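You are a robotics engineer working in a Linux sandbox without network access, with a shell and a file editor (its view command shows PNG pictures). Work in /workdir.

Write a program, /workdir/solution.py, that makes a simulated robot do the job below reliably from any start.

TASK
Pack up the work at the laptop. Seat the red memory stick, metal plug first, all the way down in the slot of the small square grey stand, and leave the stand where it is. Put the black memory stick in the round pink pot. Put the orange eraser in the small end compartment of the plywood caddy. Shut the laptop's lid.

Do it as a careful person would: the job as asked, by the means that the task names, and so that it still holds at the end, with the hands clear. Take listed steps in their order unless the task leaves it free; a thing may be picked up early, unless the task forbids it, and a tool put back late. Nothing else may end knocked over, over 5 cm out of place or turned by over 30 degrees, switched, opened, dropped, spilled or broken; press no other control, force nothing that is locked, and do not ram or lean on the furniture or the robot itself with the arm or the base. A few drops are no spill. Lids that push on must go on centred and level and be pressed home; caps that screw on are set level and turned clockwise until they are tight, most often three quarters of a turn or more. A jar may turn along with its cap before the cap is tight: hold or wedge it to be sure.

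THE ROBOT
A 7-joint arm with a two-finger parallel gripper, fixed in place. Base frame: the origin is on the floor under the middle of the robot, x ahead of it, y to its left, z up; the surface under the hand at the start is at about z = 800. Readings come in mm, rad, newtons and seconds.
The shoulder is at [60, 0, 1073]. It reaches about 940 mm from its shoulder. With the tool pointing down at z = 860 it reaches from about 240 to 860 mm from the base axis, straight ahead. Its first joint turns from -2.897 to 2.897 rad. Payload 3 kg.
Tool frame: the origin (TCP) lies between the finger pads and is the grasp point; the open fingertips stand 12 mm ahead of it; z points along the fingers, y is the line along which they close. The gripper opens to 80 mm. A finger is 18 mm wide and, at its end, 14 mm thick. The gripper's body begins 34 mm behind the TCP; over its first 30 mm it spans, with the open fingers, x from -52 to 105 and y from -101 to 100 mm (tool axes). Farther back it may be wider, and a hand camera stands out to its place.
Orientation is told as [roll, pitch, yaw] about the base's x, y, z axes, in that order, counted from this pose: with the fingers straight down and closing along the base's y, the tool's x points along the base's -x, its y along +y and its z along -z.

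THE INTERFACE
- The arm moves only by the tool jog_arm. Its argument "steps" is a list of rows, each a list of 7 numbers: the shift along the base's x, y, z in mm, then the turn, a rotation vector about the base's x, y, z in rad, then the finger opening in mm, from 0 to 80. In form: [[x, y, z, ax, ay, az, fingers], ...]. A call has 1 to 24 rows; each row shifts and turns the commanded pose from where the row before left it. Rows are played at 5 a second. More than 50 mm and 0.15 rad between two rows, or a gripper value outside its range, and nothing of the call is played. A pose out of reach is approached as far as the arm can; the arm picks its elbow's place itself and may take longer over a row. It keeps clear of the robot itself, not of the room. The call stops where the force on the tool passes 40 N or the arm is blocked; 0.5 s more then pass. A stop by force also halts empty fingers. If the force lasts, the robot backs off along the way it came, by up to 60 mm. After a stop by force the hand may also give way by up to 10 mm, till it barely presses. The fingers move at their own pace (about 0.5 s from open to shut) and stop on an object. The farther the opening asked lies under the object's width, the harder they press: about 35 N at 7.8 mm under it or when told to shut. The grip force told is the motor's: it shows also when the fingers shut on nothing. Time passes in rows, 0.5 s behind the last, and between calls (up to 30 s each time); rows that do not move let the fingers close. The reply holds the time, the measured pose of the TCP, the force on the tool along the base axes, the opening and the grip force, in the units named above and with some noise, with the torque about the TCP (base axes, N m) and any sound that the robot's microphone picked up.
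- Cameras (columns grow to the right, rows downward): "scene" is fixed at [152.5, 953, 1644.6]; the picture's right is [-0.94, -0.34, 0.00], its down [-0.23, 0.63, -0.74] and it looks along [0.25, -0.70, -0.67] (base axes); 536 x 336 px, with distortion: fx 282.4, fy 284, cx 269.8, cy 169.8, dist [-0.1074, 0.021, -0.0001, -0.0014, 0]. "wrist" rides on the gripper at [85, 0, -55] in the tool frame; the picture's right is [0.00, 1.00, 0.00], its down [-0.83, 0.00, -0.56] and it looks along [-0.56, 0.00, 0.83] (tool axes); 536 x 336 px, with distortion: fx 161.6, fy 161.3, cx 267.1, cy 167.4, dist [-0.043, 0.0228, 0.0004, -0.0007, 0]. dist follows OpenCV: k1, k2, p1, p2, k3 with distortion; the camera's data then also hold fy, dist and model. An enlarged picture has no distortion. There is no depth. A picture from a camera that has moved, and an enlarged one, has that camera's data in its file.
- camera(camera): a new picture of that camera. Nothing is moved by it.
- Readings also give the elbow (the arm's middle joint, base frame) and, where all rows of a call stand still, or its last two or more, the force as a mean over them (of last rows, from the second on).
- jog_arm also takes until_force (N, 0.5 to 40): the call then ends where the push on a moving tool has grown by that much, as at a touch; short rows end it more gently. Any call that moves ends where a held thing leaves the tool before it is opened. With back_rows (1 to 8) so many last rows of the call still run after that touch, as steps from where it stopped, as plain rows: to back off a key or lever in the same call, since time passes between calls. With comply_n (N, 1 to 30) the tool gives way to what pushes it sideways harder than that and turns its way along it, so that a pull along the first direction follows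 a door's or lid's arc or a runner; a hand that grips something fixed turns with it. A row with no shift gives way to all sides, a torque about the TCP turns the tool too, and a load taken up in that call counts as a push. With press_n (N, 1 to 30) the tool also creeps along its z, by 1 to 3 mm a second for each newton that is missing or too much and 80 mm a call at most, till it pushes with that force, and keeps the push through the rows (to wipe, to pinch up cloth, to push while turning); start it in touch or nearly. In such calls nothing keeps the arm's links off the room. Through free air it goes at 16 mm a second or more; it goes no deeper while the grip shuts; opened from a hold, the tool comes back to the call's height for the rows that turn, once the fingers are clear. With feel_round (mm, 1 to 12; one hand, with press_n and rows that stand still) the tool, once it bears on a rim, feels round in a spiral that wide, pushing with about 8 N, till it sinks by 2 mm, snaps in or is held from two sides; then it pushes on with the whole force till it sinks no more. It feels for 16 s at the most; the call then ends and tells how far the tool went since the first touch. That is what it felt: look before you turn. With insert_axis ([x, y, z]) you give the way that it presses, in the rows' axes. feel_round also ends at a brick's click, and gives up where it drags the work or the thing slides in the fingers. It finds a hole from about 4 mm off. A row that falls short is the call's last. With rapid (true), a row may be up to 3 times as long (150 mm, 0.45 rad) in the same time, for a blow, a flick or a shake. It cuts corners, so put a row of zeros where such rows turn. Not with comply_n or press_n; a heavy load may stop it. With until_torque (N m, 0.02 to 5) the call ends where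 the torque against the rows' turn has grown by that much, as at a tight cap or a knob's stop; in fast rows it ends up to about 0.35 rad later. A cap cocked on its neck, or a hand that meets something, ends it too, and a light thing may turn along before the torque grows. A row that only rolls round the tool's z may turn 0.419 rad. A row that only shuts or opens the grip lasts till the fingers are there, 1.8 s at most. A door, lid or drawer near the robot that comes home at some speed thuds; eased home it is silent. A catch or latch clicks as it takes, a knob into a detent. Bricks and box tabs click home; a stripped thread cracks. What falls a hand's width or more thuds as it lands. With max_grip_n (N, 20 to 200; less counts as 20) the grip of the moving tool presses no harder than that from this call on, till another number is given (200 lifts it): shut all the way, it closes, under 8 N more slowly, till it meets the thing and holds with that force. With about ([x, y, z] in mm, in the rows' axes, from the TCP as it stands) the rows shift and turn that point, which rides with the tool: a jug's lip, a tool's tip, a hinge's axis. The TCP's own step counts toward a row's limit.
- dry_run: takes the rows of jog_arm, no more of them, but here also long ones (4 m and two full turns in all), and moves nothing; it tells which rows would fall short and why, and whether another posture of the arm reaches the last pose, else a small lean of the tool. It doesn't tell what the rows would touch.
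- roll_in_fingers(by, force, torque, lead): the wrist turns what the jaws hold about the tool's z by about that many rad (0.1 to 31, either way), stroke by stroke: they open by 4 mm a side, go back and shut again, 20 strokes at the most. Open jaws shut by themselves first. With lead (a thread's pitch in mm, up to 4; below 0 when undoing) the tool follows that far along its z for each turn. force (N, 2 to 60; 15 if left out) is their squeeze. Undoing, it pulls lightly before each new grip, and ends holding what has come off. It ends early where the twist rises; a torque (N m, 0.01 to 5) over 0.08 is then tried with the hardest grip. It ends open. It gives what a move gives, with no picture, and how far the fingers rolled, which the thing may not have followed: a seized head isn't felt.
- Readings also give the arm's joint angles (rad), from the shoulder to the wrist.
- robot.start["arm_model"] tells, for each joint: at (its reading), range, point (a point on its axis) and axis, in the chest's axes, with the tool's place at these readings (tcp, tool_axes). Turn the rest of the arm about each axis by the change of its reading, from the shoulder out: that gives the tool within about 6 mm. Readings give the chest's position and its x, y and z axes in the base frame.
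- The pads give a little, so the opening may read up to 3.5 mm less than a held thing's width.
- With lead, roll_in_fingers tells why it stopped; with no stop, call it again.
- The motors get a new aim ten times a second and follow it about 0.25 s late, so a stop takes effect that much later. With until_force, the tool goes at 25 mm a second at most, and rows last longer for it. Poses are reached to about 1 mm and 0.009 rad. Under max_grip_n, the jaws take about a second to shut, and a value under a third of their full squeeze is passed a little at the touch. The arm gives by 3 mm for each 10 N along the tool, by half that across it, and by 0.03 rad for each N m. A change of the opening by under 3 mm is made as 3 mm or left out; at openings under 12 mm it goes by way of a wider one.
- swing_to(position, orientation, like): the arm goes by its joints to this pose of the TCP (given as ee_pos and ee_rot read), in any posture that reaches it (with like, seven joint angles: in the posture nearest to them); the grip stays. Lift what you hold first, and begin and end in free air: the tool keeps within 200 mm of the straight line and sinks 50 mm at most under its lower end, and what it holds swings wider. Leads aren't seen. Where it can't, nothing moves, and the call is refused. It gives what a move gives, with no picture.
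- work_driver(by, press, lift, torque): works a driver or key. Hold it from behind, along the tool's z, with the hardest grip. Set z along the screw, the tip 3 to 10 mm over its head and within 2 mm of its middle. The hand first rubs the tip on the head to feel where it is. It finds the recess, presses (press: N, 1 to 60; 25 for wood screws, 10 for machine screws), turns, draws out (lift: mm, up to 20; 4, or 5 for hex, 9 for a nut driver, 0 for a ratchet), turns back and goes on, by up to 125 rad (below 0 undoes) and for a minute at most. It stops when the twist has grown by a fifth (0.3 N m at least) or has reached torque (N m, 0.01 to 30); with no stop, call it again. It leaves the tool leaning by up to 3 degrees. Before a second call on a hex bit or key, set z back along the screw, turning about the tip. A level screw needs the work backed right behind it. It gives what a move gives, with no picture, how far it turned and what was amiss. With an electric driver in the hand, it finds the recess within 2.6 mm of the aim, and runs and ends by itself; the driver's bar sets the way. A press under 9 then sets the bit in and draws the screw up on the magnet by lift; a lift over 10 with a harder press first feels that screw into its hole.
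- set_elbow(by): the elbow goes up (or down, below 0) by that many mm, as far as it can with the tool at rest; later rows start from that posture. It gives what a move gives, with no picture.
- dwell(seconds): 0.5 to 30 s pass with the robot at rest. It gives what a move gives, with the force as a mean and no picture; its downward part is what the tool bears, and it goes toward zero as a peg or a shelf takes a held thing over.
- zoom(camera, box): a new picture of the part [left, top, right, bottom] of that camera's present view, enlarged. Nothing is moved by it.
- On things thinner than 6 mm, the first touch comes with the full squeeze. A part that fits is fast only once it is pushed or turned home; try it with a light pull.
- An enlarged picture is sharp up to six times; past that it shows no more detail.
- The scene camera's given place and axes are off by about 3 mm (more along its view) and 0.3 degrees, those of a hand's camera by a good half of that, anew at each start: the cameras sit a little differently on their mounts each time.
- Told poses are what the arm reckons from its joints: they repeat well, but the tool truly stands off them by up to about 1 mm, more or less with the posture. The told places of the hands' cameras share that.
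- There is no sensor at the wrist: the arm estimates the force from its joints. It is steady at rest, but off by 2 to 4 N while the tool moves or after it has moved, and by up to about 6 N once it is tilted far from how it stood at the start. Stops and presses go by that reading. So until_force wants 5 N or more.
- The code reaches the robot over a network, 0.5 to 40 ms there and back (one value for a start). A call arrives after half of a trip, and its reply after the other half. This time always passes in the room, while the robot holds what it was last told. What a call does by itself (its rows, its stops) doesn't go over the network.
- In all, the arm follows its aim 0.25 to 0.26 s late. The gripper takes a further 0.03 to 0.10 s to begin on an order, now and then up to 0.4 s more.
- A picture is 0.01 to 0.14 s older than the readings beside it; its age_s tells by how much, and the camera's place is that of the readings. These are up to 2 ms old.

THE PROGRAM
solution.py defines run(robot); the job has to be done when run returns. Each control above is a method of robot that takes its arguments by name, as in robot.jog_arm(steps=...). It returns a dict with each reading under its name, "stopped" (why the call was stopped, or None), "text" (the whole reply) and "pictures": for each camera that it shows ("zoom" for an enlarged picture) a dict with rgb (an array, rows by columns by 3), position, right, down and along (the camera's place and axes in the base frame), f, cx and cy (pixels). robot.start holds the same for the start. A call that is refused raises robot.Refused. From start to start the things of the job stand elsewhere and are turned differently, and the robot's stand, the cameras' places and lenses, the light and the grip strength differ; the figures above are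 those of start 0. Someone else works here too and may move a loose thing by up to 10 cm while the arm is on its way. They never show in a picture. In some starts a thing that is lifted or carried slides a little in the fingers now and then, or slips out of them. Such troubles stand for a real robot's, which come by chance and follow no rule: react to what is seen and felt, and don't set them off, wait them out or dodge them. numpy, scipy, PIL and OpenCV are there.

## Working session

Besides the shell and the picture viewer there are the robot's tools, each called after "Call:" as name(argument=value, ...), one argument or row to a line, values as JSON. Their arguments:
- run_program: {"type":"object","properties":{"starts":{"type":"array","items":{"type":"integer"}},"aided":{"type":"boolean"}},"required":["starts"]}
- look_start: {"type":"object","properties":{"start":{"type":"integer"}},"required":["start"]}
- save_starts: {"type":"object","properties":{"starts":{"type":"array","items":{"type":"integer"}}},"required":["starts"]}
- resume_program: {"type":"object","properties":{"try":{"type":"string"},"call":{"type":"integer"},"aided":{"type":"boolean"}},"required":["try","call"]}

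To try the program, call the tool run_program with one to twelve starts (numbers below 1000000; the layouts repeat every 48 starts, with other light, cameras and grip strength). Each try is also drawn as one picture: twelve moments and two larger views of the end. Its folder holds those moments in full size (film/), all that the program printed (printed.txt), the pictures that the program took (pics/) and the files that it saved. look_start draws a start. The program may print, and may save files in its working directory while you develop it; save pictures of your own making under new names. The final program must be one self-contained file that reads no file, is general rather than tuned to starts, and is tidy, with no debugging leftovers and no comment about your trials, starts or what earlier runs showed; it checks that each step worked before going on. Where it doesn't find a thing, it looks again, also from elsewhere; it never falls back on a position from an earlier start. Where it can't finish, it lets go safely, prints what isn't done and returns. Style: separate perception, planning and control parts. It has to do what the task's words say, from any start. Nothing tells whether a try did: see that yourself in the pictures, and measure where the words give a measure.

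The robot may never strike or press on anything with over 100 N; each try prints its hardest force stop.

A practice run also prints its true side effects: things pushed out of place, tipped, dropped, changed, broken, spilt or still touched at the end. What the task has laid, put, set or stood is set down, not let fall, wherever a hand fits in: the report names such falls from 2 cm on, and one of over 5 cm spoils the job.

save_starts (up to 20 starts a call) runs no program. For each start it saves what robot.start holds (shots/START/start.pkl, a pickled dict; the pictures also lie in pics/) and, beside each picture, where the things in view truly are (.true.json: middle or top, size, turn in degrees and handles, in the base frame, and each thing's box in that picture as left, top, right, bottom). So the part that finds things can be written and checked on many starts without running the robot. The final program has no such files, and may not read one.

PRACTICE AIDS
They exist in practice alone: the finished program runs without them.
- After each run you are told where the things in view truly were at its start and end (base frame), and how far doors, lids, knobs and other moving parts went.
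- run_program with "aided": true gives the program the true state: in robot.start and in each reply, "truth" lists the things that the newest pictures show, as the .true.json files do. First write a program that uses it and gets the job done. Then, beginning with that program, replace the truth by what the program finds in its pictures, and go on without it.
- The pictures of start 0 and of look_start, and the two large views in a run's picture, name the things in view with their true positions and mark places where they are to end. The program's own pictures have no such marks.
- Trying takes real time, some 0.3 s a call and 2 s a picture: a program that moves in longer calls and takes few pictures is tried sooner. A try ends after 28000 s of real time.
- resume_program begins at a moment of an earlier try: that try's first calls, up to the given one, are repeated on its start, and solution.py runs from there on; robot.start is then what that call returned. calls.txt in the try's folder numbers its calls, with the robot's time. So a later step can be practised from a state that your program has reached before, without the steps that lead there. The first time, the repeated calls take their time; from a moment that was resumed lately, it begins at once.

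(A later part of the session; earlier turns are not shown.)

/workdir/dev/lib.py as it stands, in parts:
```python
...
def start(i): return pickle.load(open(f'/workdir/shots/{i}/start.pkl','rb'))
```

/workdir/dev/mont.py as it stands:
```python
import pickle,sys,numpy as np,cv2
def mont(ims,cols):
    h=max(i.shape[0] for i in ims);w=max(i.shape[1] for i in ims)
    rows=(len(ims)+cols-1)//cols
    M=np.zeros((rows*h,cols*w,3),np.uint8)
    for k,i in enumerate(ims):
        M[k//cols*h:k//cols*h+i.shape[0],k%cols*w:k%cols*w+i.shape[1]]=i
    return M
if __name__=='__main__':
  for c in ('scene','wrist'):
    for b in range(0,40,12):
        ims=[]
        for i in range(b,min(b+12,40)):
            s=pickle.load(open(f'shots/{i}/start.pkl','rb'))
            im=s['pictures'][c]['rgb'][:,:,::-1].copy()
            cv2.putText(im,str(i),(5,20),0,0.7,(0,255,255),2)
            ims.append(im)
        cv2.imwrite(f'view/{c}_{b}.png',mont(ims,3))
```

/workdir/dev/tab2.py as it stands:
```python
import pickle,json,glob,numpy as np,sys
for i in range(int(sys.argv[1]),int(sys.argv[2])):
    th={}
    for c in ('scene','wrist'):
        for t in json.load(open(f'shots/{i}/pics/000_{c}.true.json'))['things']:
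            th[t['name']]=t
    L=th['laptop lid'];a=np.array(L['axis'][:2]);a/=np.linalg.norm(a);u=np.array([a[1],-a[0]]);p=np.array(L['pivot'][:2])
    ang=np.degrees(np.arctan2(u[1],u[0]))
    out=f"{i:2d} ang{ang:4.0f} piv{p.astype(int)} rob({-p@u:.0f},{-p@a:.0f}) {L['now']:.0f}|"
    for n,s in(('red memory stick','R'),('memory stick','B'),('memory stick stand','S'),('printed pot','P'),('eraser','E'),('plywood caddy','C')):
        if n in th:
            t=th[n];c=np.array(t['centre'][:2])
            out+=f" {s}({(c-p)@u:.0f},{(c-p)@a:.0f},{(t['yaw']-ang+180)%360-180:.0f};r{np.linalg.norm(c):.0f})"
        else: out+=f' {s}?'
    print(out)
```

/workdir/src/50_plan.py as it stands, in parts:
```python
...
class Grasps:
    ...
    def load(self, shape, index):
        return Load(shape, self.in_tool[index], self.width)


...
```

```bash
cd /workdir && for f in lib.py truth.py base.py ortho.py m.py t3.py t4.py ex3.py exh.py ex4.py ex5.py; do echo "## $f"; cat dev/$f; done; cat shots/0/pics/*scene.true.json | head -c 3500; ls shots/0 shots/0/pics
```

```text
## lib.py
import glob,sys,pickle,json,os
def source(extra=()):
    return ''.join(open(f).read() for f in sorted(glob.glob('/workdir/src/*.py'))+['/workdir/dev/'+e for e in extra])
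def load(extra=('truth.py',)):
    name=f'sol{os.getpid()}'
    open(f'/tmp/{name}.py','w').write(source(extra))
    sys.path.insert(0,'/tmp')
    m=__import__(name); return m
def things(i):
    return [t for c in ('scene','wrist') for t in json.load(open(f'/workdir/shots/{i}/pics/000_{c}.true.json'))['things']]
def start(i): return pickle.load(open(f'/workdir/shots/{i}/start.pkl','rb'))
## truth.py
def truth_scene(things,scene=None):
    """Scene from the practice truth (development only)."""
    scene=scene or Scene();T={t['name']:t for t in things};P=scene.poses
    for n,sh in (('red memory stick',RED_STICK),('memory stick',BLACK_STICK)):
        if n in T:
            t=T[n];R=turn_z(rad(t['yaw']+90))@(np.eye(3) if t['tilt']>45 else PLUG_DOWN)
            P[sh.name]=Pose(np.array(t['centre'])-R@sh.middle,R)
    if 'eraser' in T:
        t=T['eraser'];R=turn_z(rad(t['yaw']));P['eraser']=Pose(np.array(t['centre'])-R@ERASER.middle,R)
    for n,k,z in (('memory stick stand','stand',816),('printed pot','pot',800),('plywood caddy','caddy',800)):
        if n in T: P[k]=Pose.flat(*T[n]['centre'][:2],z,rad(T[n]['yaw']))
    if 'laptop lid' in T:
        L=T['laptop lid'];P['laptop']=Pose.flat(*L['pivot'],np.arctan2(-L['axis'][0],L['axis'][1]));scene.lid_angle=rad(L['now'])
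        P['bench']=P['laptop']@Pose.flat(385,0,-12,0)
        if scene.plan is None:
            o=np.array([-500.,-900]);x,y=np.meshgrid(o[0]+5*np.arange(340),o[1]+5*np.arange(420),indexing='ij')
            u,v,_=np.moveaxis(P['laptop'].local(np.stack([x,y,0*x],-1)),-1,0)
            low=((abs(u-36)<120)&(abs(v-442)<123))|((abs(u+3)<50)&(abs(v-617)<35))|((abs(u-50)<120)&(abs(v-820)<123))
            tall=(u>175)&(v>570)&(u<385)
            D=lambda m:5*ndimage.distance_transform_edt(~m)
            scene.plan=FloorPlan(o,5.,D(low),D(tall),D(low|tall|(u<-337)|(u>385)))
    return scene
## base.py
import numpy as np, cv2, pickle, time
from scipy.spatial.transform import Rotation as Rot
R0=np.diag([-1.,1,-1])
def rot_of(rpy): return Rot.from_euler('xyz',rpy).as_matrix()@R0
def rpy_of(R): return Rot.from_matrix(R@R0).as_euler('xyz')
def Rz(a): return Rot.from_rotvec([0,0,a]).as_matrix()
def Ry(a): return Rot.from_rotvec([0,a,0]).as_matrix()
def Rx(a): return Rot.from_rotvec([a,0,0]).as_matrix()
class A:
    def __init__(s,robot):
        s.r=robot; s.last=robot.start; s.w=80; s.log=[]
    @property
    def p(s): return np.array(s.last['ee_pos'])
    @property
    def R(s): return rot_of(s.last['ee_rot'])
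    def go(s,p,R=None,w=None,step=45,**kw):
        if w is not None: s.w=w
        R=s.R if R is None else R
        d=np.array(p)-s.p; rv=Rot.from_matrix(R@s.R.T).as_rotvec()
        n=int(max(1,np.ceil(np.linalg.norm(d)/step),np.ceil(np.linalg.norm(rv)/0.14)))
        rows=[[*(d/n),*(rv/n),s.w]]*n
        rows=[[float(x) for x in r] for r in rows]
        for k in range(0,n,24):
            s.last=s.r.jog_arm(steps=rows[k:k+24],**kw)
            if s.last['stopped']: print('STOP',s.last['stopped']); break
        return s.last
    def shot(s,name,cam='wrist',box=None):
        r=s.r.camera(camera=cam) if box is None else s.r.zoom(camera=cam,box=[float(b) for b in box])
        pic=list(r['pictures'].values())[0]
        cv2.imwrite(name+'.png',pic['rgb'][:,:,::-1])
        pickle.dump((pic,{k:v for k,v in s.last.items() if k!='pictures'}),open(name+'.pkl','wb'))
        s.lr=r
        return pic
def proj(pic,P):
    d=np.array(P,float)-pic['position']
    x=d@pic['right']/(d@pic['along']);y=d@pic['down']/(d@pic['along'])
    if 'dist' in pic:
        k=pic['dist'];r2=x*x+y*y;f=1+k[0]*r2+k[1]*r2*r2;x,y=x*f,y*f
    return np.stack([pic['cx']+pic['f']*x,pic['cy']+pic.get('fy',pic['f'])*y],-1)
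def box_at(pic,P,z):
    u,v=proj(pic,P); w=536/z;h=336/z
    l=min(max(u-w/2,0),536-w);t=min(max(v-h/2,0),336-h)
    return [l,t,l+w,t+h]
def truth(r):
    t=r['truth']
    return {x['name']:x for x in (t['things'] if isinstance(t,dict) else t)}
## ortho.py
import sys; sys.path.insert(0,'/workdir/dev')
from base import *
from mont import mont
import json
def ortho(pic,c,yaw,z,hx,hy,res,tick=10,lab=50,vertical=False):
    X,Y=np.meshgrid(np.arange(-hx,hx,res),np.arange(-hy,hy,res))
    a=np.radians(yaw)
    P=np.stack([c[0]+X*np.cos(a)+Y*np.sin(a),c[1]+X*np.sin(a)-Y*np.cos(a),z+0*X],-1)
    if vertical: P=np.stack([c[0]+X*np.cos(a),c[1]+X*np.sin(a),z-Y],-1)
    uv=proj(pic,P).astype(np.float32)
    im=cv2.remap(pic['rgb'][:,:,::-1].copy(),uv[...,0],uv[...,1],cv2.INTER_CUBIC)
    for v in range(-int(hx//tick*tick),int(hx),tick):
        x=int((v+hx)/res);cv2.line(im,(x,0),(x,14 if v%lab==0 else 7),(0,0,255),1)
        if v%lab==0:cv2.putText(im,str(v),(x-8,26),0,.35,(0,0,255),1)
    for v in range(-int(hy//tick*tick),int(hy),tick):
        x=int((v+hy)/res);cv2.line(im,(0,x),(14 if v%lab==0 else 7,x),(0,0,255),1)
        if v%lab==0:cv2.putText(im,str(-v),(16,x+4),0,.35,(0,0,255),1)
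    return im
def bench(i):
    th={}
    for c in ('scene','wrist'):
        for t in json.load(open(f'/workdir/shots/{i}/pics/000_{c}.true.json'))['things']: th[t['name']]=t
    L=th['laptop lid'];a=np.array(L['axis'][:2]);a/=np.linalg.norm(a);u=np.array([a[1],-a[0]])
    return np.array(L['pivot'][:2]),u,a,th
## m.py
import sys,cv2
from mont import mont
cols=int(sys.argv[1]); sc=float(sys.argv[2])
ims=[cv2.imread(f) for f in sys.argv[3:]]
ims=[cv2.resize(i,None,fx=sc,fy=sc,interpolation=cv2.INTER_CUBIC if sc>1 else cv2.INTER_AREA) if sc!=1 else i for i in ims]
cv2.imwrite('/workdir/view/a.png',mont(ims,cols)); print([i.shape for i in ims])
## t3.py
from lib import *; S=load(); import numpy as np,time
rad=np.radians
for i in range(int(sys.argv[1]),int(sys.argv[2])):
    sc=S.truth_scene(things(i));q=np.array(start(i)['joint angles']);out=f'{i:2d} ';t=time.time()
    sh=S.RED_STICK;pose=sc.poses[sh.name]
    g=S.lying_grasps(sh,pose,rad([24,29,44,47]),[1])
    try:
        pk,ld,pl=S.plan_transfer(sc,sh,g,q,lambda l,n:S.plan_stand_up(sc,l,n,pose.p))
        out+=f'up: t{np.degrees(g.tilt[0]*0+np.arcsin(ld.in_tool.R[2,0])):.0f} c{pk.cost:.1f}/{pl.cost:.1f} g{pk.clearance:.0f}/{pl.clearance:.0f} '
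    except S.NoWay as e:
        out+=f'up: NO '
        g=S.lying_grasps(sh,pose,rad([0]),[1],14)
        pk,ld,pl=S.plan_transfer(sc,sh,g,q,lambda l,n:S.plan_lay_down(sc,l,n,pose.p));out+=f'lay c{pk.cost:.1f}/{pl.cost:.1f} '
    up=(pl.tool@ld.in_tool);up=S.Pose(np.r_[up.p[:2],827.5],S.turn_z(S.heading(up.R[:,1]))@S.PLUG_DOWN)
    g=S.upright_grasps(up)
    try:
        pk,ld,pl=S.plan_transfer(sc,sh,g,q,lambda l,n:S.plan_seat(sc,l,n),3*np.abs(g.tilt))
        out+=f'| seat t{np.degrees(np.arccos(-pl.tool.R[2,2]*.99999)):.0f} c{pk.cost:.1f}/{pl.cost:.1f} g{pl.clearance:.0f} '
    except S.NoWay as e: out+=f'| seat NO {e}'
    sh=S.BLACK_STICK;g=S.lying_grasps(sh,sc.poses[sh.name],rad([0,12,24,29,44]),[1,-1])
    try:
        pk,ld,pl=S.plan_transfer(sc,sh,g,q,lambda l,n:S.plan_into_pot(sc,l,n))
        th=pl.tool@ld.in_tool
        out+=f'| pot a{np.degrees(np.arccos(-pk.tool.R[2,2]*.99999)):.0f} t{np.degrees(np.arccos(-pl.tool.R[2,2]*.99999)):.0f} dir{th.R[2,0]:.2f} low{th.place(sh.outline()[:,:3])[:,2].min()-803:.0f} c{pk.cost:.1f}/{pl.cost:.1f} g{pl.clearance:.0f} '
    except S.NoWay as e: out+=f'| pot NO {e}'
    try:
        r,side=S.plan_shut_lid(sc,q);out+=f'| lid s{side} t{np.degrees(np.arccos(-r.tool.R[2,2])):.0f} c{r.cost:.1f} g{r.clearance:.0f}'
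    except S.NoWay as e: out+=f'| lid NO {e}'
    print(out,f'{time.time()-t:.0f}s',flush=True)
## t4.py
from lib import *; S=load(); import numpy as np,time
rad=np.radians
for i in map(int,sys.argv[1:]):
    sc=S.truth_scene(things(i));q=np.array(start(i)['joint angles']);out=f'{i:2d} ';t=time.time()
    sh=S.ERASER;pose=sc.poses[sh.name];C=sc.poses['caddy']
    g=S.lying_grasps(sh,pose,rad([0,25,42]),[1])
    for k in range(len(g.tilt)):
        ld=g.load(sh,k)
        try:
            pl=S.plan_into_caddy(sc,ld,q);th=pl.tool@ld.in_tool
            out+=f'| c{pl.cost:4.1f} g{pl.clearance:.0f} t{np.degrees(np.arccos(-pl.tool.R[2,2])):2.0f} l{th.place(sh.outline()[:,:3])[:,2].min()-804:2.0f} m{th.place(sh.middle)[2]-810:2.0f} '
        except S.NoWay as e: out+=f'| NO {str(e)[:9]}         '
    print(out,f'{time.time()-t:.0f}s',flush=True)
## ex3.py
def best(tool,qnow=None):
    Q=postures(tool[None],np.arange(-3.6,2.07,0.02))[0];Q=Q[~np.isnan(Q[:,0])]
    c,r=arm_spheres(Q);_,f=arm_frames(Q)
    m=np.minimum(Q-JOINT_LOW,JOINT_HIGH-Q).min(-1)
    cost=-f['elbow'][:,2]/100+10*np.maximum(0,.3-m)+0.1*np.maximum(0,860-(c[...,2]-r).min(-1))+.3*np.abs(Q[:,2])+.1*np.abs(Q[:,4])
    return Q[cost.argmin()]
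def swing(a,tool):
    q=best(tool)
    a.last=a.r.swing_to(position=tool.p.tolist(),orientation=rpy_of(tool.R).tolist(),like=q.tolist())
    print('swing',np.round(q,2),a.last['joint angles'],a.last['clock'],a.last['stopped'])
def show(a,n):
    l=a.last;T=truth(l).get('red memory stick',{})
    print(n,l['clock'],l['ee_pos'],l['ee_rot'],l['ft_force'],l['width'],l['grip_force'],l['joint angles'],l['stopped'],{k:T.get(k) for k in('centre','yaw','tilt')},[k for k in l if k not in('stopped', 'text', 'clock', 'ee_pos', 'ee_rot', 'ft_force', 'wrist_torque', 'width', 'grip_force', 'joint angles', 'elbow', "joints allow a turn about the tool's z of", 'chest position', 'chest axes', 'truth', 'pictures')])
def run(robot):
    a=A(robot);sc=robot.start['pictures']['scene']
    T=truth(robot.start);c=T['red memory stick']['centre']
    stick=Pose.flat(c[0]-2.25,c[1],804,rad(T['red memory stick']['yaw']+90))
    al=rad(29);Rg=turn_y(-al)@TOOL_DOWN
    g=Pose(np.array([-11,0,-2.5])-Rg@np.array([9,0,12.]),Rg)
    tool=stick@g
    swing(a,tool.shifted([0,0,150]));a.go(tool.p+[0,0,30],tool.R,36);show(a,'pre')
    a.go(tool.p,tool.R,step=8);show(a,'down');a.shot('g0','wrist',[168,110,368,300])
    a.go(tool.p,tool.R,0);a.go(tool.p,tool.R,0);show(a,'grip');a.shot('g1','wrist',[168,110,368,300])
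    a.go(tool.p+[0,0,120],tool.R);show(a,'lift');a.shot('g2','wrist',[218,170,318,280])
    up=Pose(np.array([420,300,827.]),turn_z(rad(-80))@turn_y(np.pi/2));t2=up@g
    swing(a,t2.shifted([0,0,120]));a.go(t2.p+[0,0,6],t2.R);show(a,'over')
    a.go(a.p+[0,0,-10],None,step=1,until_force=5);show(a,'touch');print(t2.p)
    a.shot('s0','scene',box_at(sc,up.p,6))
    a.go(a.p,None,45);a.go(a.p,None,45);show(a,'open')
    a.go(a.p-40*a.R[:,2]);a.go(a.p+[0,0,100]);a.shot('s1','scene',box_at(sc,up.p,6));a.shot('w1');show(a,'away')
    T=truth(a.lr)['red memory stick'];print(T)
    R3=turn_z(rad(10-180))@np.diag([-1,1,-1.])@turn_z(0)
    R3=turn_z(rad(-80))@TOOL_DOWN
    t3=Pose(np.array([420,300,838.]),R3)
    swing(a,t3.shifted([0,0,120]));a.go(t3.p+[0,0,30],R3,40);a.shot('u0','wrist',[178,100,358,250])
    a.go(t3.p,R3,step=8);a.shot('u1','wrist',[208,150,328,270]);a.go(t3.p,R3,0);a.go(t3.p,R3,0);show(a,'regrip');a.shot('u2','wrist',[208,150,328,270])
    a.go(t3.p+[0,0,60],R3);a.shot('u3','wrist',[223,165,313,250]);show(a,'lift')
## exh.py
def best(tool,qnow=None):
    Q=postures(tool[None],np.arange(-3.6,2.07,0.02))[0];Q=Q[~np.isnan(Q[:,0])]
    c,r=arm_spheres(Q);_,f=arm_frames(Q)
    m=np.minimum(Q-JOINT_LOW,JOINT_HIGH-Q).min(-1)
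    cost=-f['elbow'][:,2]/100+10*np.maximum(0,.3-m)+0.1*np.maximum(0,860-(c[...,2]-r).min(-1))+.3*np.abs(Q[:,2])+.1*np.abs(Q[:,4])
    return Q[cost.argmin()]
def swing(a,tool):
    q=best(tool)
    a.last=a.r.swing_to(position=tool.p.tolist(),orientation=rpy_of(tool.R).tolist(),like=q.tolist())
    print('swing',np.round(q,2),a.last['joint angles'],a.last['clock'],a.last['stopped'])
def show(a,n):
    l=a.last;T=truth(l).get('red memory stick',{})
    print(n,l['clock'],l['ee_pos'],l['ee_rot'],l['ft_force'],l['width'],l['grip_force'],l['joint angles'],l['stopped'],{k:T.get(k) for k in('centre','yaw','tilt')},[k for k in l if k not in('stopped', 'text', 'clock', 'ee_pos', 'ee_rot', 'ft_force', 'wrist_torque', 'width', 'grip_force', 'joint angles', 'elbow', "joints allow a turn about the tool's z of", 'chest position', 'chest axes', 'truth', 'pictures')])
## ex4.py
def run(robot):
    a=A(robot);a.w=0
    st=np.array([279,225,816.]);yaw=rad(-122)
    R=turn_z(yaw+np.pi/2)@TOOL_DOWN
    a.go(a.p+[0,0,80])
    t=Pose(st+[0,0,38.6+12],R)
    swing(a,t.shifted([0,0,100]))
    def J(rows,n='',**kw):
        a.last=robot.jog_arm(steps=[[float(x) for x in list(r)+[0]*(7-len(r))] for r in rows],**kw)
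        for r in rows: cmd[:]+=r[:3]
        l=a.last;print(n,l['clock'],np.round(cmd-t.p,2),'err',np.round(a.p-cmd,1),np.round(rotvec(a.R@R.T),3),l['ft_force'],l['joint angles'][:3],(l['stopped'] or '')[:150])
    cmd=t.p+[0,0,100.]
    J([[0,0,-25]]*4);J([[0,0,0]]);J([[0,0,0]]*5)
    for d in ([.3,0,0],)*4+([-.3,0,0],)*4+([0,.3,0],)*3+([0,0,-1],)*3+([0,0,1],)*2: J([d])
    for k in range(5): J([t.p-a.p],'corr')
    a.shot('i0','wrist',[208,130,328,250])
    J([[0,0,-1]]*20,'touch',until_force=5);cmd[:]=a.p
    a.shot('i1','wrist',[208,130,328,250]);print(truth(a.lr)['memory stick stand'],truth(a.lr)['red memory stick'])
    J([[0,0,0]]*3,'feel',press_n=15,feel_round=3);print(a.last['text'])
    a.shot('i2','wrist',[208,130,328,250]);print(truth(a.lr)['memory stick stand'],truth(a.lr)['red memory stick'])
## ex5.py
def run(robot):
    a=A(robot);out={}
    for name,P in (('near',[360,0,900.]),('far',[650,0,900.])):
        t=Pose(np.array(P)+[0,0,150],TOOL_DOWN.copy());swing(a,t)
        cmd=t.p.copy()
        def J(rows,n,**kw):
            a.last=robot.jog_arm(steps=[[float(x) for x in list(r)+[0]*(7-len(r))] for r in rows],**kw)
            for r in rows: cmd[:]+=r[:3]
            out.setdefault((name,n),[]).append(np.r_[cmd,a.p,a.last['ee_rot'],a.last['joint angles']])
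        J([[0,0,-25]]*2,'a');J([[0,0,0]]*5,'a')
        for n,d in (('x',[.1,0,0]),('y',[0,.1,0]),('z',[0,0,-.2])):
            for k in range(40): J([d],n)
            for k in range(20): J([-np.array(d)],n)
        for k in range(6):
            J([[0,0,5]],'up');J([[0,0,-5]],'ret')
    pickle.dump(out,open('steps.pkl','wb'))
{"time_s": 0.0, "things": [{"name": "red memory stick", "centre": [346.0, 310.0, 804.0], "size": [16.0, 8.0, 50.0], "yaw": -90.0, "tilt": 90, "foot_top_z": [800.0, 808.0], "box": [272, 213, 285, 219]}, {"name": "memory stick stand", "centre": [351.0, 156.0, 808.0], "size": [50.0, 40.0, 16.0], "yaw": 12.0, "tilt": 0, "foot_top_z": [800.0, 816.0], "box": [283, 182, 296, 192]}, {"name": "memory stick", "centre": [326.0, 430.0, 804.0], "size": [16.0, 8.0, 50.0], "yaw": -90.0, "tilt": 90, "foot_top_z": [800.0, 808.0], "box": [265, 239, 279, 247]}, {"name": "printed pot", "centre": [307.0, 589.0, 822.0], "size": [54.0, 54.0, 45.0], "yaw": -47.0, "tilt": 0, "foot_top_z": [800.0, 845.0], "box": [252, 273, 269, 293]}, {"name": "eraser", "centre": [664.0, 174.0, 806.0], "size": [62.0, 22.0, 12.0], "yaw": 13.0, "tilt": 0, "foot_top_z": [800.0, 812.0], "box": [212, 170, 226, 175]}, {"name": "plywood caddy", "centre": [838.0, 163.0, 833.0], "size": [300.0, 137.0, 66.0], "yaw": -88.0, "tilt": 0, "foot_top_z": [800.0, 866.0], "box": [151, 132, 214, 188]}, {"name": "laptop lid", "centre": [581.0, -87.0, 919.0], "handles": [[600.0, -87.0, 1026.0]], "moves": "turns", "axis": [0.0, 1.0, 0.0], "pivot": [562.0, -87.0, 812.0], "now": 100.0, "shut_open": [0.0, 125.0], "box": [239, 88, 273, 160]}, {"name": "laptop", "centre": [454.0, -87.0, 805.0], "size": [310.0, 218.0, 10.0], "yaw": -90.0, "tilt": 0, "foot_top_z": [800.0, 810.0], "box": [250, 127, 312, 174]}]}shots/0:
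pics
start.pkl

shots/0/pics:
000_scene.json
000_scene.png
000_scene.true.json
000_wrist.json
000_wrist.png
000_wrist.true.json
```

View /workdir/start0/pics/000_scene.png

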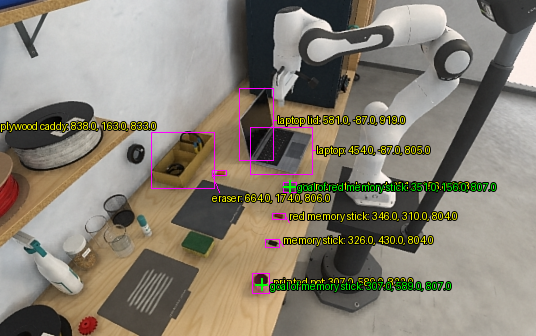

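View /workdir/start0/pics/000_wrist.png

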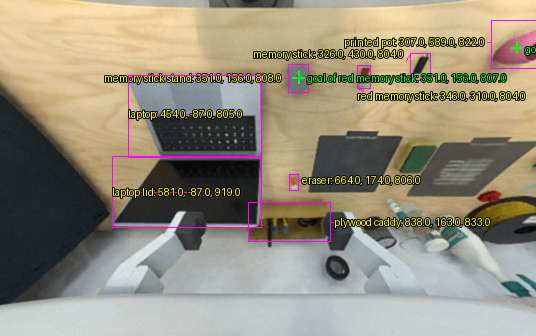

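```bash
cd /workdir && ls runs/004_start4 runs/006_start27 runs/008_start27 | head -80 | tr '\n' ' '; python3 dev/m.py 3 1 runs/004_start4/{S,R,B,P,E,C}_zoom.png runs/008_start27/i0.png runs/008_start27/i1.png runs/006_start27/g2.png && cp view/a.png view/b.png; python3 dev/m.py 3 1 shots/{1,2,3,5,6,7,8,9,11}/pics/000_wrist.png
```

```text
runs/004_start4: B_full.pkl B_full.png B_zoom.pkl B_zoom.png C_full.pkl C_full.png C_scene.pkl C_scene.png C_zoom.pkl C_zoom.png E_full.pkl E_full.png E_zoom.pkl E_zoom.png P_full.pkl P_full.png P_zoom.pkl P_zoom.png R_full.pkl R_full.png R_zoom.pkl R_zoom.png S_full.pkl S_full.png S_zoom.pkl S_zoom.png calls.txt film film.png hand0.pkl hand0.png pics printed.txt solution.py  runs/006_start27: calls.txt film film.png g0.pkl g0.png g1.pkl g1.png g2.pkl g2.png pics printed.txt s0.pkl s0.png s1.pkl s1.png solution.py u0.pkl u0.png u1.pkl u1.png u2.pkl u2.png u3.pkl u3.png w1.pkl w1.png  runs/008_start27: calls.txt film film.png i0.pkl i0.png i1.pkl i1.png i2.pkl i2.png pics printed.txt solution.py [(332, 536, 3), (332, 536, 3), (332, 536, 3), (332, 536, 3), (332, 536, 3), (332, 536, 3), (332, 536, 3), (332, 536, 3), (332, 536, 3)]
[(336, 536, 3), (336, 536, 3), (336, 536, 3), (336, 536, 3), (336, 536, 3), (336, 536, 3), (336, 536, 3), (336, 536, 3), (336, 536, 3)]
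```

View /workdir/view/b.png

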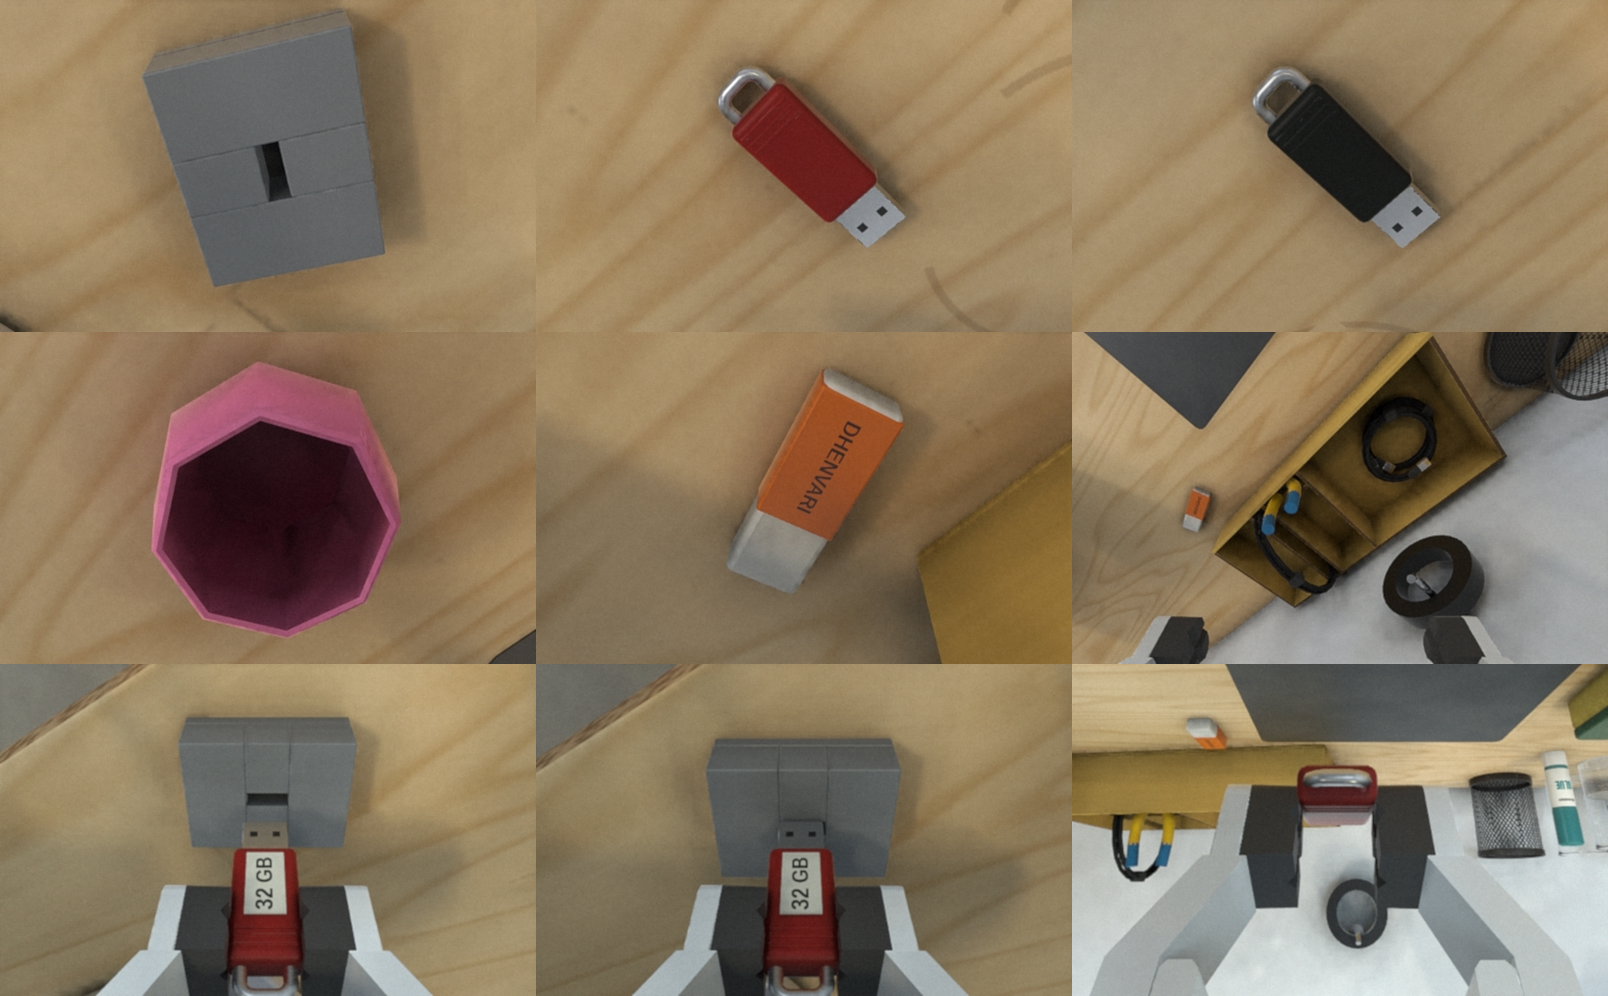

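View /workdir/view/a.png

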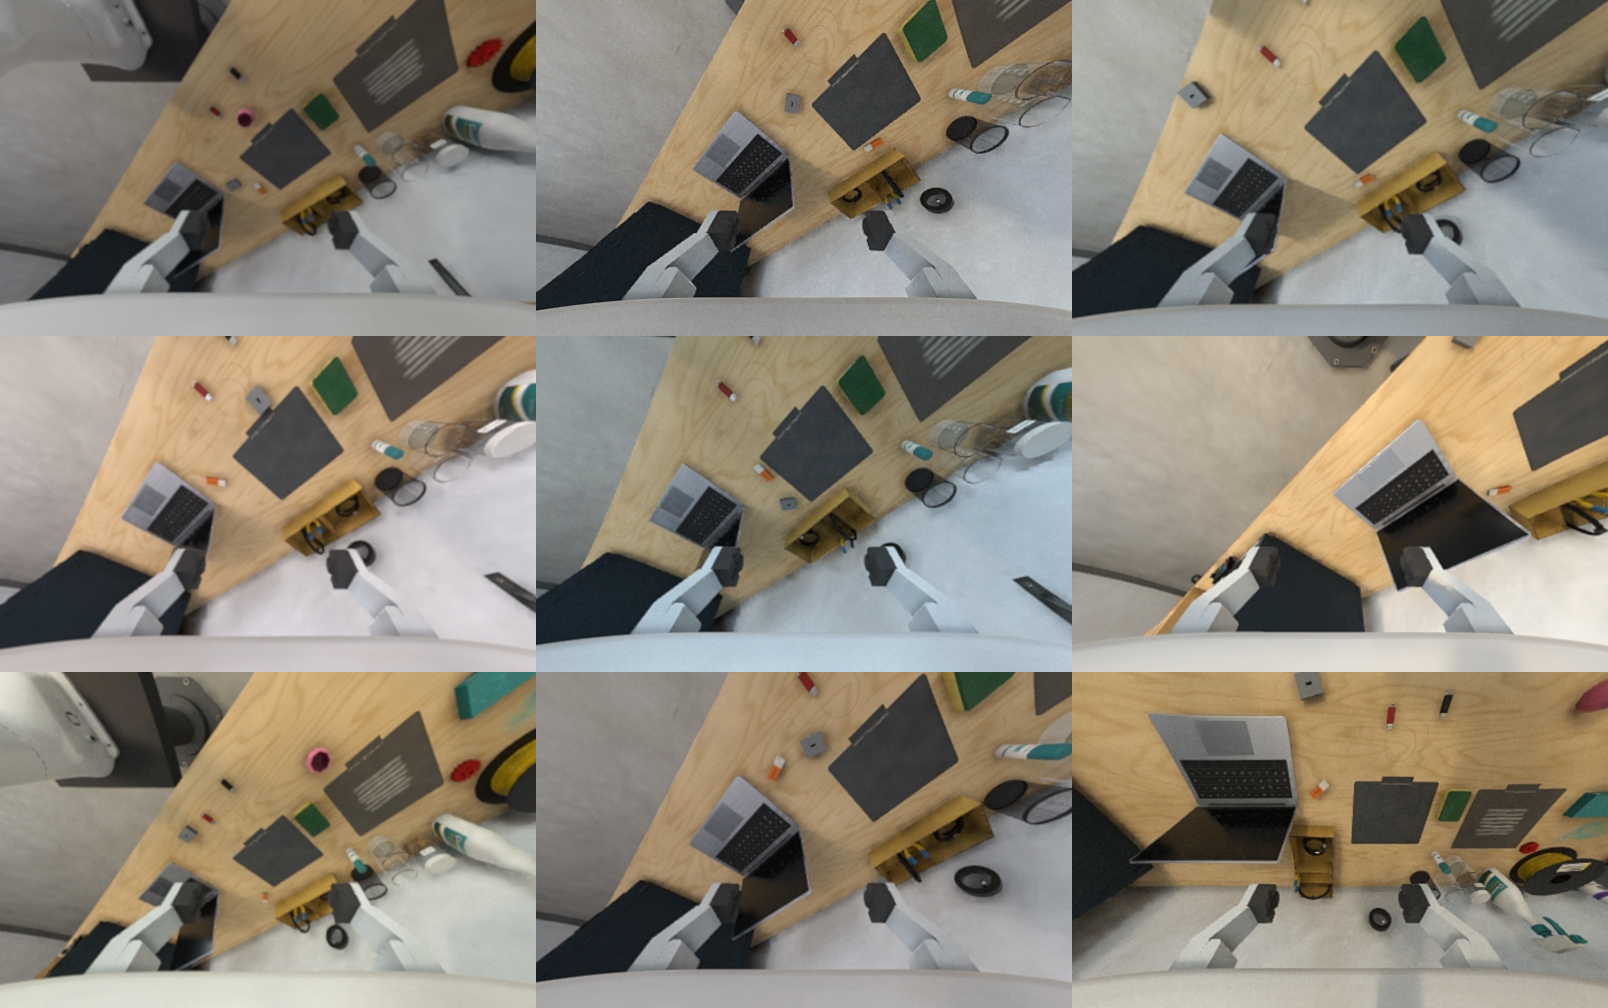

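```bash
cd /workdir && cat runs/008_start27/printed.txt | cut -c1-260 | tail -12; cat runs/006_start27/printed.txt | cut -c1-330 | tail -22; python3 - <<'E'
import pickle
s=pickle.load(open('shots/0/start.pkl','rb'))
print({k:(v if k not in('pictures','text','arm_model') else '...') for k,v in s.items()})
p=pickle.load(open('runs/008_start27/i1.pkl','rb'))[0]
print({k:v for k,v in p.items() if k!='rgb'})
for i in range(0,40,3):
    s=pickle.load(open(f'shots/{i}/start.pkl','rb'));print(i,s['ee_pos'],s['ee_rot'],s['pictures']['scene']['position'],s['pictures']['scene']['f'],s['pictures']['wrist']['f'])
E
```

```text
ft_force: [-2.5, -0.9, 9.7]
mean force: [-0.14, 0.17, 8.74]
wrist_torque: [0.05, 0.14, -0.24]
width: 15.2
grip_force: 44.9
joint angles: [0.724, -0.18, 0.098, 3.0, 0.052, 0.319, 1.354]
elbow: [73.0, 21.7, 1399.0]
joints allow a turn about the tool's z of: [0.873, -5.585]
the tool went since the first touch: [-2.7, 0.2, -0.2]
chest position: [-0.2, -0.2, 1072.9]
chest axes: [[1.0, 0.0, 0.0002], [0.0, 1.0, 0.0001], [-0.0002, -0.0001, 1.0]]
{'name': 'memory stick stand', 'centre': [283.0, 231.0, 808.0], 'size': [50.0, 40.0, 16.0], 'yaw': -122.0, 'tilt': 0, 'foot_top_z': [800.0, 816.0]} {'name': 'red memory stick', 'centre': [276.0, 225.0, 841.0], 'size': [16.0, 8.0, 50.0], 'yaw': -123.0, 'tilt': 
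swing [ 0.94 -0.07  0.11  2.5  -0.83  0.6   1.72] [0.778, -0.07, 0.269, 2.508, -0.817, 0.59, 1.716] 1.9 None
pre 3.6 [335.1, 410.0, 846.0] [0.005, -0.501, -0.003] [1.3, -0.4, 1.6] 36.1 0.2 [1.365, 0.26, -0.37, 2.457, -1.124, 0.365, 2.073] None {'centre': [346.0, 410.0, 804.0], 'yaw': -90.0, 'tilt': 90} []
down 4.9 [334.1, 410.2, 816.5] [-0.009, -0.506, 0.004] [1.2, 1.2, 1.0] 36.1 0.0 [1.669, 0.408, -0.663, 2.447, -1.021, 0.232, 2.059] None {'centre': [346.0, 410.0, 804.0], 'yaw': -90.0, 'tilt': 90} []
grip 6.9 [335.3, 410.2, 816.3] [0.0, -0.508, -0.002] [-0.7, 2.0, 0.9] 15.0 44.7 [1.707, 0.422, -0.707, 2.45, -1.011, 0.208, 2.059] None {'centre': [347.0, 410.0, 804.0], 'yaw': -91.0, 'tilt': 90} []
lift 8.1 [334.1, 409.2, 936.8] [0.002, -0.504, 0.002] [0.2, 0.3, 0.2] 15.0 45.4 [1.805, 0.0, -0.771, 2.508, -0.92, 0.546, 1.812] None {'centre': [346.0, 409.0, 924.0], 'yaw': -90.0, 'tilt': 90} []
swing [ 1.21 -0.02 -0.83  2.57  1.42  1.03  0.68] [1.403, -0.03, -1.021, 2.571, 1.417, 1.021, 0.679] 12.0 None
over 13.1 [421.5, 287.7, 842.2] [-0.009, 1.066, -1.409] [1.5, -0.2, -1.2] 15.0 45.5 [1.26, 0.48, -0.876, 2.499, 1.751, 1.351, 0.421] None {'centre': [419.0, 300.0, 830.0], 'yaw': -170.0, 'tilt': 1} []
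STOP stopped in row 7: the force on the tool changed by as much as was asked; the commanded pose now lies on the row's line, as far along as the tool got
touch 15.1 [421.6, 287.7, 836.8] [-0.009, 1.065, -1.409] [1.2, -1.6, 0.4] 15.0 44.8 [1.25, 0.496, -0.864, 2.494, 1.759, 1.356, 0.414] stopped in row 7: the force on the tool changed by as much as was asked; the commanded pose now lies on the row's line, as far along as the tool got {'centre': [419.0, 300.0, 825.0], 'yaw': -170.0
[422.14606974 287.82903371 835.94613808]
open 16.7 [421.6, 287.8, 836.8] [-0.009, 1.065, -1.409] [1.0, -1.4, 0.4] 45.1 0.0 [1.25, 0.496, -0.864, 2.494, 1.759, 1.356, 0.414] None {'centre': [419.0, 300.0, 825.0], 'yaw': -170.0, 'tilt': 0} ['mean force']
away 18.6 [427.5, 252.9, 956.5] [-0.01, 1.063, -1.408] [0.1, -0.1, -1.1] 45.1 0.0 [1.382, -0.072, -1.094, 2.59, 1.319, 1.04, 0.684] None {'centre': [419.0, 300.0, 825.0], 'yaw': -170.0, 'tilt': 0} []
{'name': 'red memory stick', 'centre': [419.0, 300.0, 825.0], 'size': [16.0, 8.0, 50.0], 'yaw': -170.0, 'tilt': 0, 'foot_top_z': [800.0, 850.0]}
swing [-0.68 -0.33  1.38  2.45  0.45  0.81  1.76] [-0.674, -0.318, 1.375, 2.454, 0.442, 0.798, 1.772] 23.3 None
regrip 27.5 [418.8, 300.2, 838.6] [0.002, 0.007, -1.398] [0.6, 0.7, 0.6] 15.2 44.6 [-1.321, -0.469, 2.112, 2.456, 0.803, 0.576, 1.529] None {'centre': [419.0, 301.0, 826.0], 'yaw': -170.0, 'tilt': 0} []
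lift 28.4 [420.6, 299.1, 897.8] [0.005, -0.005, -1.398] [-0.4, 0.2, -0.8] 15.2 45.1 [-1.056, -0.349, 1.796, 2.477, 0.56, 0.661, 1.693] None {'centre': [421.0, 299.0, 885.0], 'yaw': -170.0, 'tilt': 0} []
{'stopped': None, 'text': '...', 'clock': 0.0, 'ee_pos': [402.0, 83.7, 1172.3], 'ee_rot': [0.0, 0.0, 0.002], 'ft_force': [0.0, 0.0, 0.0], 'wrist_torque': [0.0, 0.0, 0.0], 'width': 79.9, 'grip_force': 0.0, 'joint angles': [0.199, -0.66, 0.031, 2.426, 0.019, 1.375, 0.218], 'elbow': [-67.1, -23.1, 1373.2], 'chest position': [-0.1, 0.0, 1073.0], 'chest axes': [[1.0, -0.0002, 0.0], [0.0002, 1.0, 0.0], [0.0, 0.0, 1.0]], 'pictures': '...', 'arm_model': '...'}
{'position': array([206.9, 269.5, 908.6]), 'right': array([ 5.317e-01,  8.469e-01, -8.000e-04]), 'down': array([ 0.7007, -0.4395,  0.5621]), 'along': array([ 0.4757, -0.2993, -0.8271]), 'f': 440.7, 'cx': 265.0, 'cy': 102.9, 'age_s': 0.021}
0 [402.0, 83.7, 1172.3] [0.0, 0.0, 0.002] [ 152.5  953.  1644.6] 282.4 161.6
3 [365.0, 362.7, 1159.4] [0.0, 0.0, 0.0] [ 823.8 -165.2 1790.3] 401.6 161.6
6 [368.2, 394.5, 1200.1] [0.0, 0.0, 0.0] [ 348.1 -455.3 1630.9] 357.9 161.6
9 [509.0, 137.4, 1179.6] [0.0, 0.0, 0.0] [ 862.4 -310.8 1687.7] 374.6 161.6
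12 [384.8, 146.2, 1182.2] [0.0, 0.0, 0.0] [ 875.9  -57.8 1731.4] 412.6 161.6
15 [-133.0, 466.3, 1189.6] [-0.002, 0.0, 0.0] [ 743.9 -415.3 1711. ] 412.6 161.6
18 [453.5, -162.9, 1241.6] [0.0, 0.0, 0.0] [ 260.4 -617.9 1669.8] 412.6 161.6
21 [434.6, 143.1, 1216.7] [0.0, 0.0, -0.002] [ 698.6 -572.7 1516.9] 412.6 161.6
24 [547.1, 5.2, 1168.5] [0.0, 0.0, 0.002] [-142.4  719.5 1823.3] 273.3 161.6
27 [399.9, 361.4, 1228.8] [0.0, 0.0, 0.0] [-290.5  488.4 1607.9] 377.3 161.6
30 [414.9, -185.8, 1201.1] [0.0, 0.0, -0.002] [ 480.8 -920.9 1615.9] 412.6 161.6
33 [285.1, 392.6, 1194.9] [0.0, 0.0, 0.0] [ 614.1 -460.9 1529. ] 409.6 161.6
36 [390.1, 204.6, 1253.1] [0.0, 0.002, 0.0] [1013.2 -159.2 1596. ] 384.4 161.6
39 [519.1, 206.3, 1253.0] [0.0, 0.0, 0.0] [1053.4 -366.  1591.3] 388.7 161.6
```

```bash
cd /workdir && python3 dev/tab2.py 2>&1 | head -45; python3 dev/m.py 3 1 shots/{1,2,3,5,7,8,11,20,27}/pics/000_scene.png
```

```text
Traceback (most recent call last):
  File "/workdir/dev/tab2.py", line 2, in <module>
    for i in range(int(sys.argv[1]),int(sys.argv[2])):
                       ~~~~~~~~^^^
IndexError: list index out of range
[(336, 536, 3), (336, 536, 3), (336, 536, 3), (336, 536, 3), (336, 536, 3), (336, 536, 3), (336, 536, 3), (336, 536, 3), (336, 536, 3)]
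```

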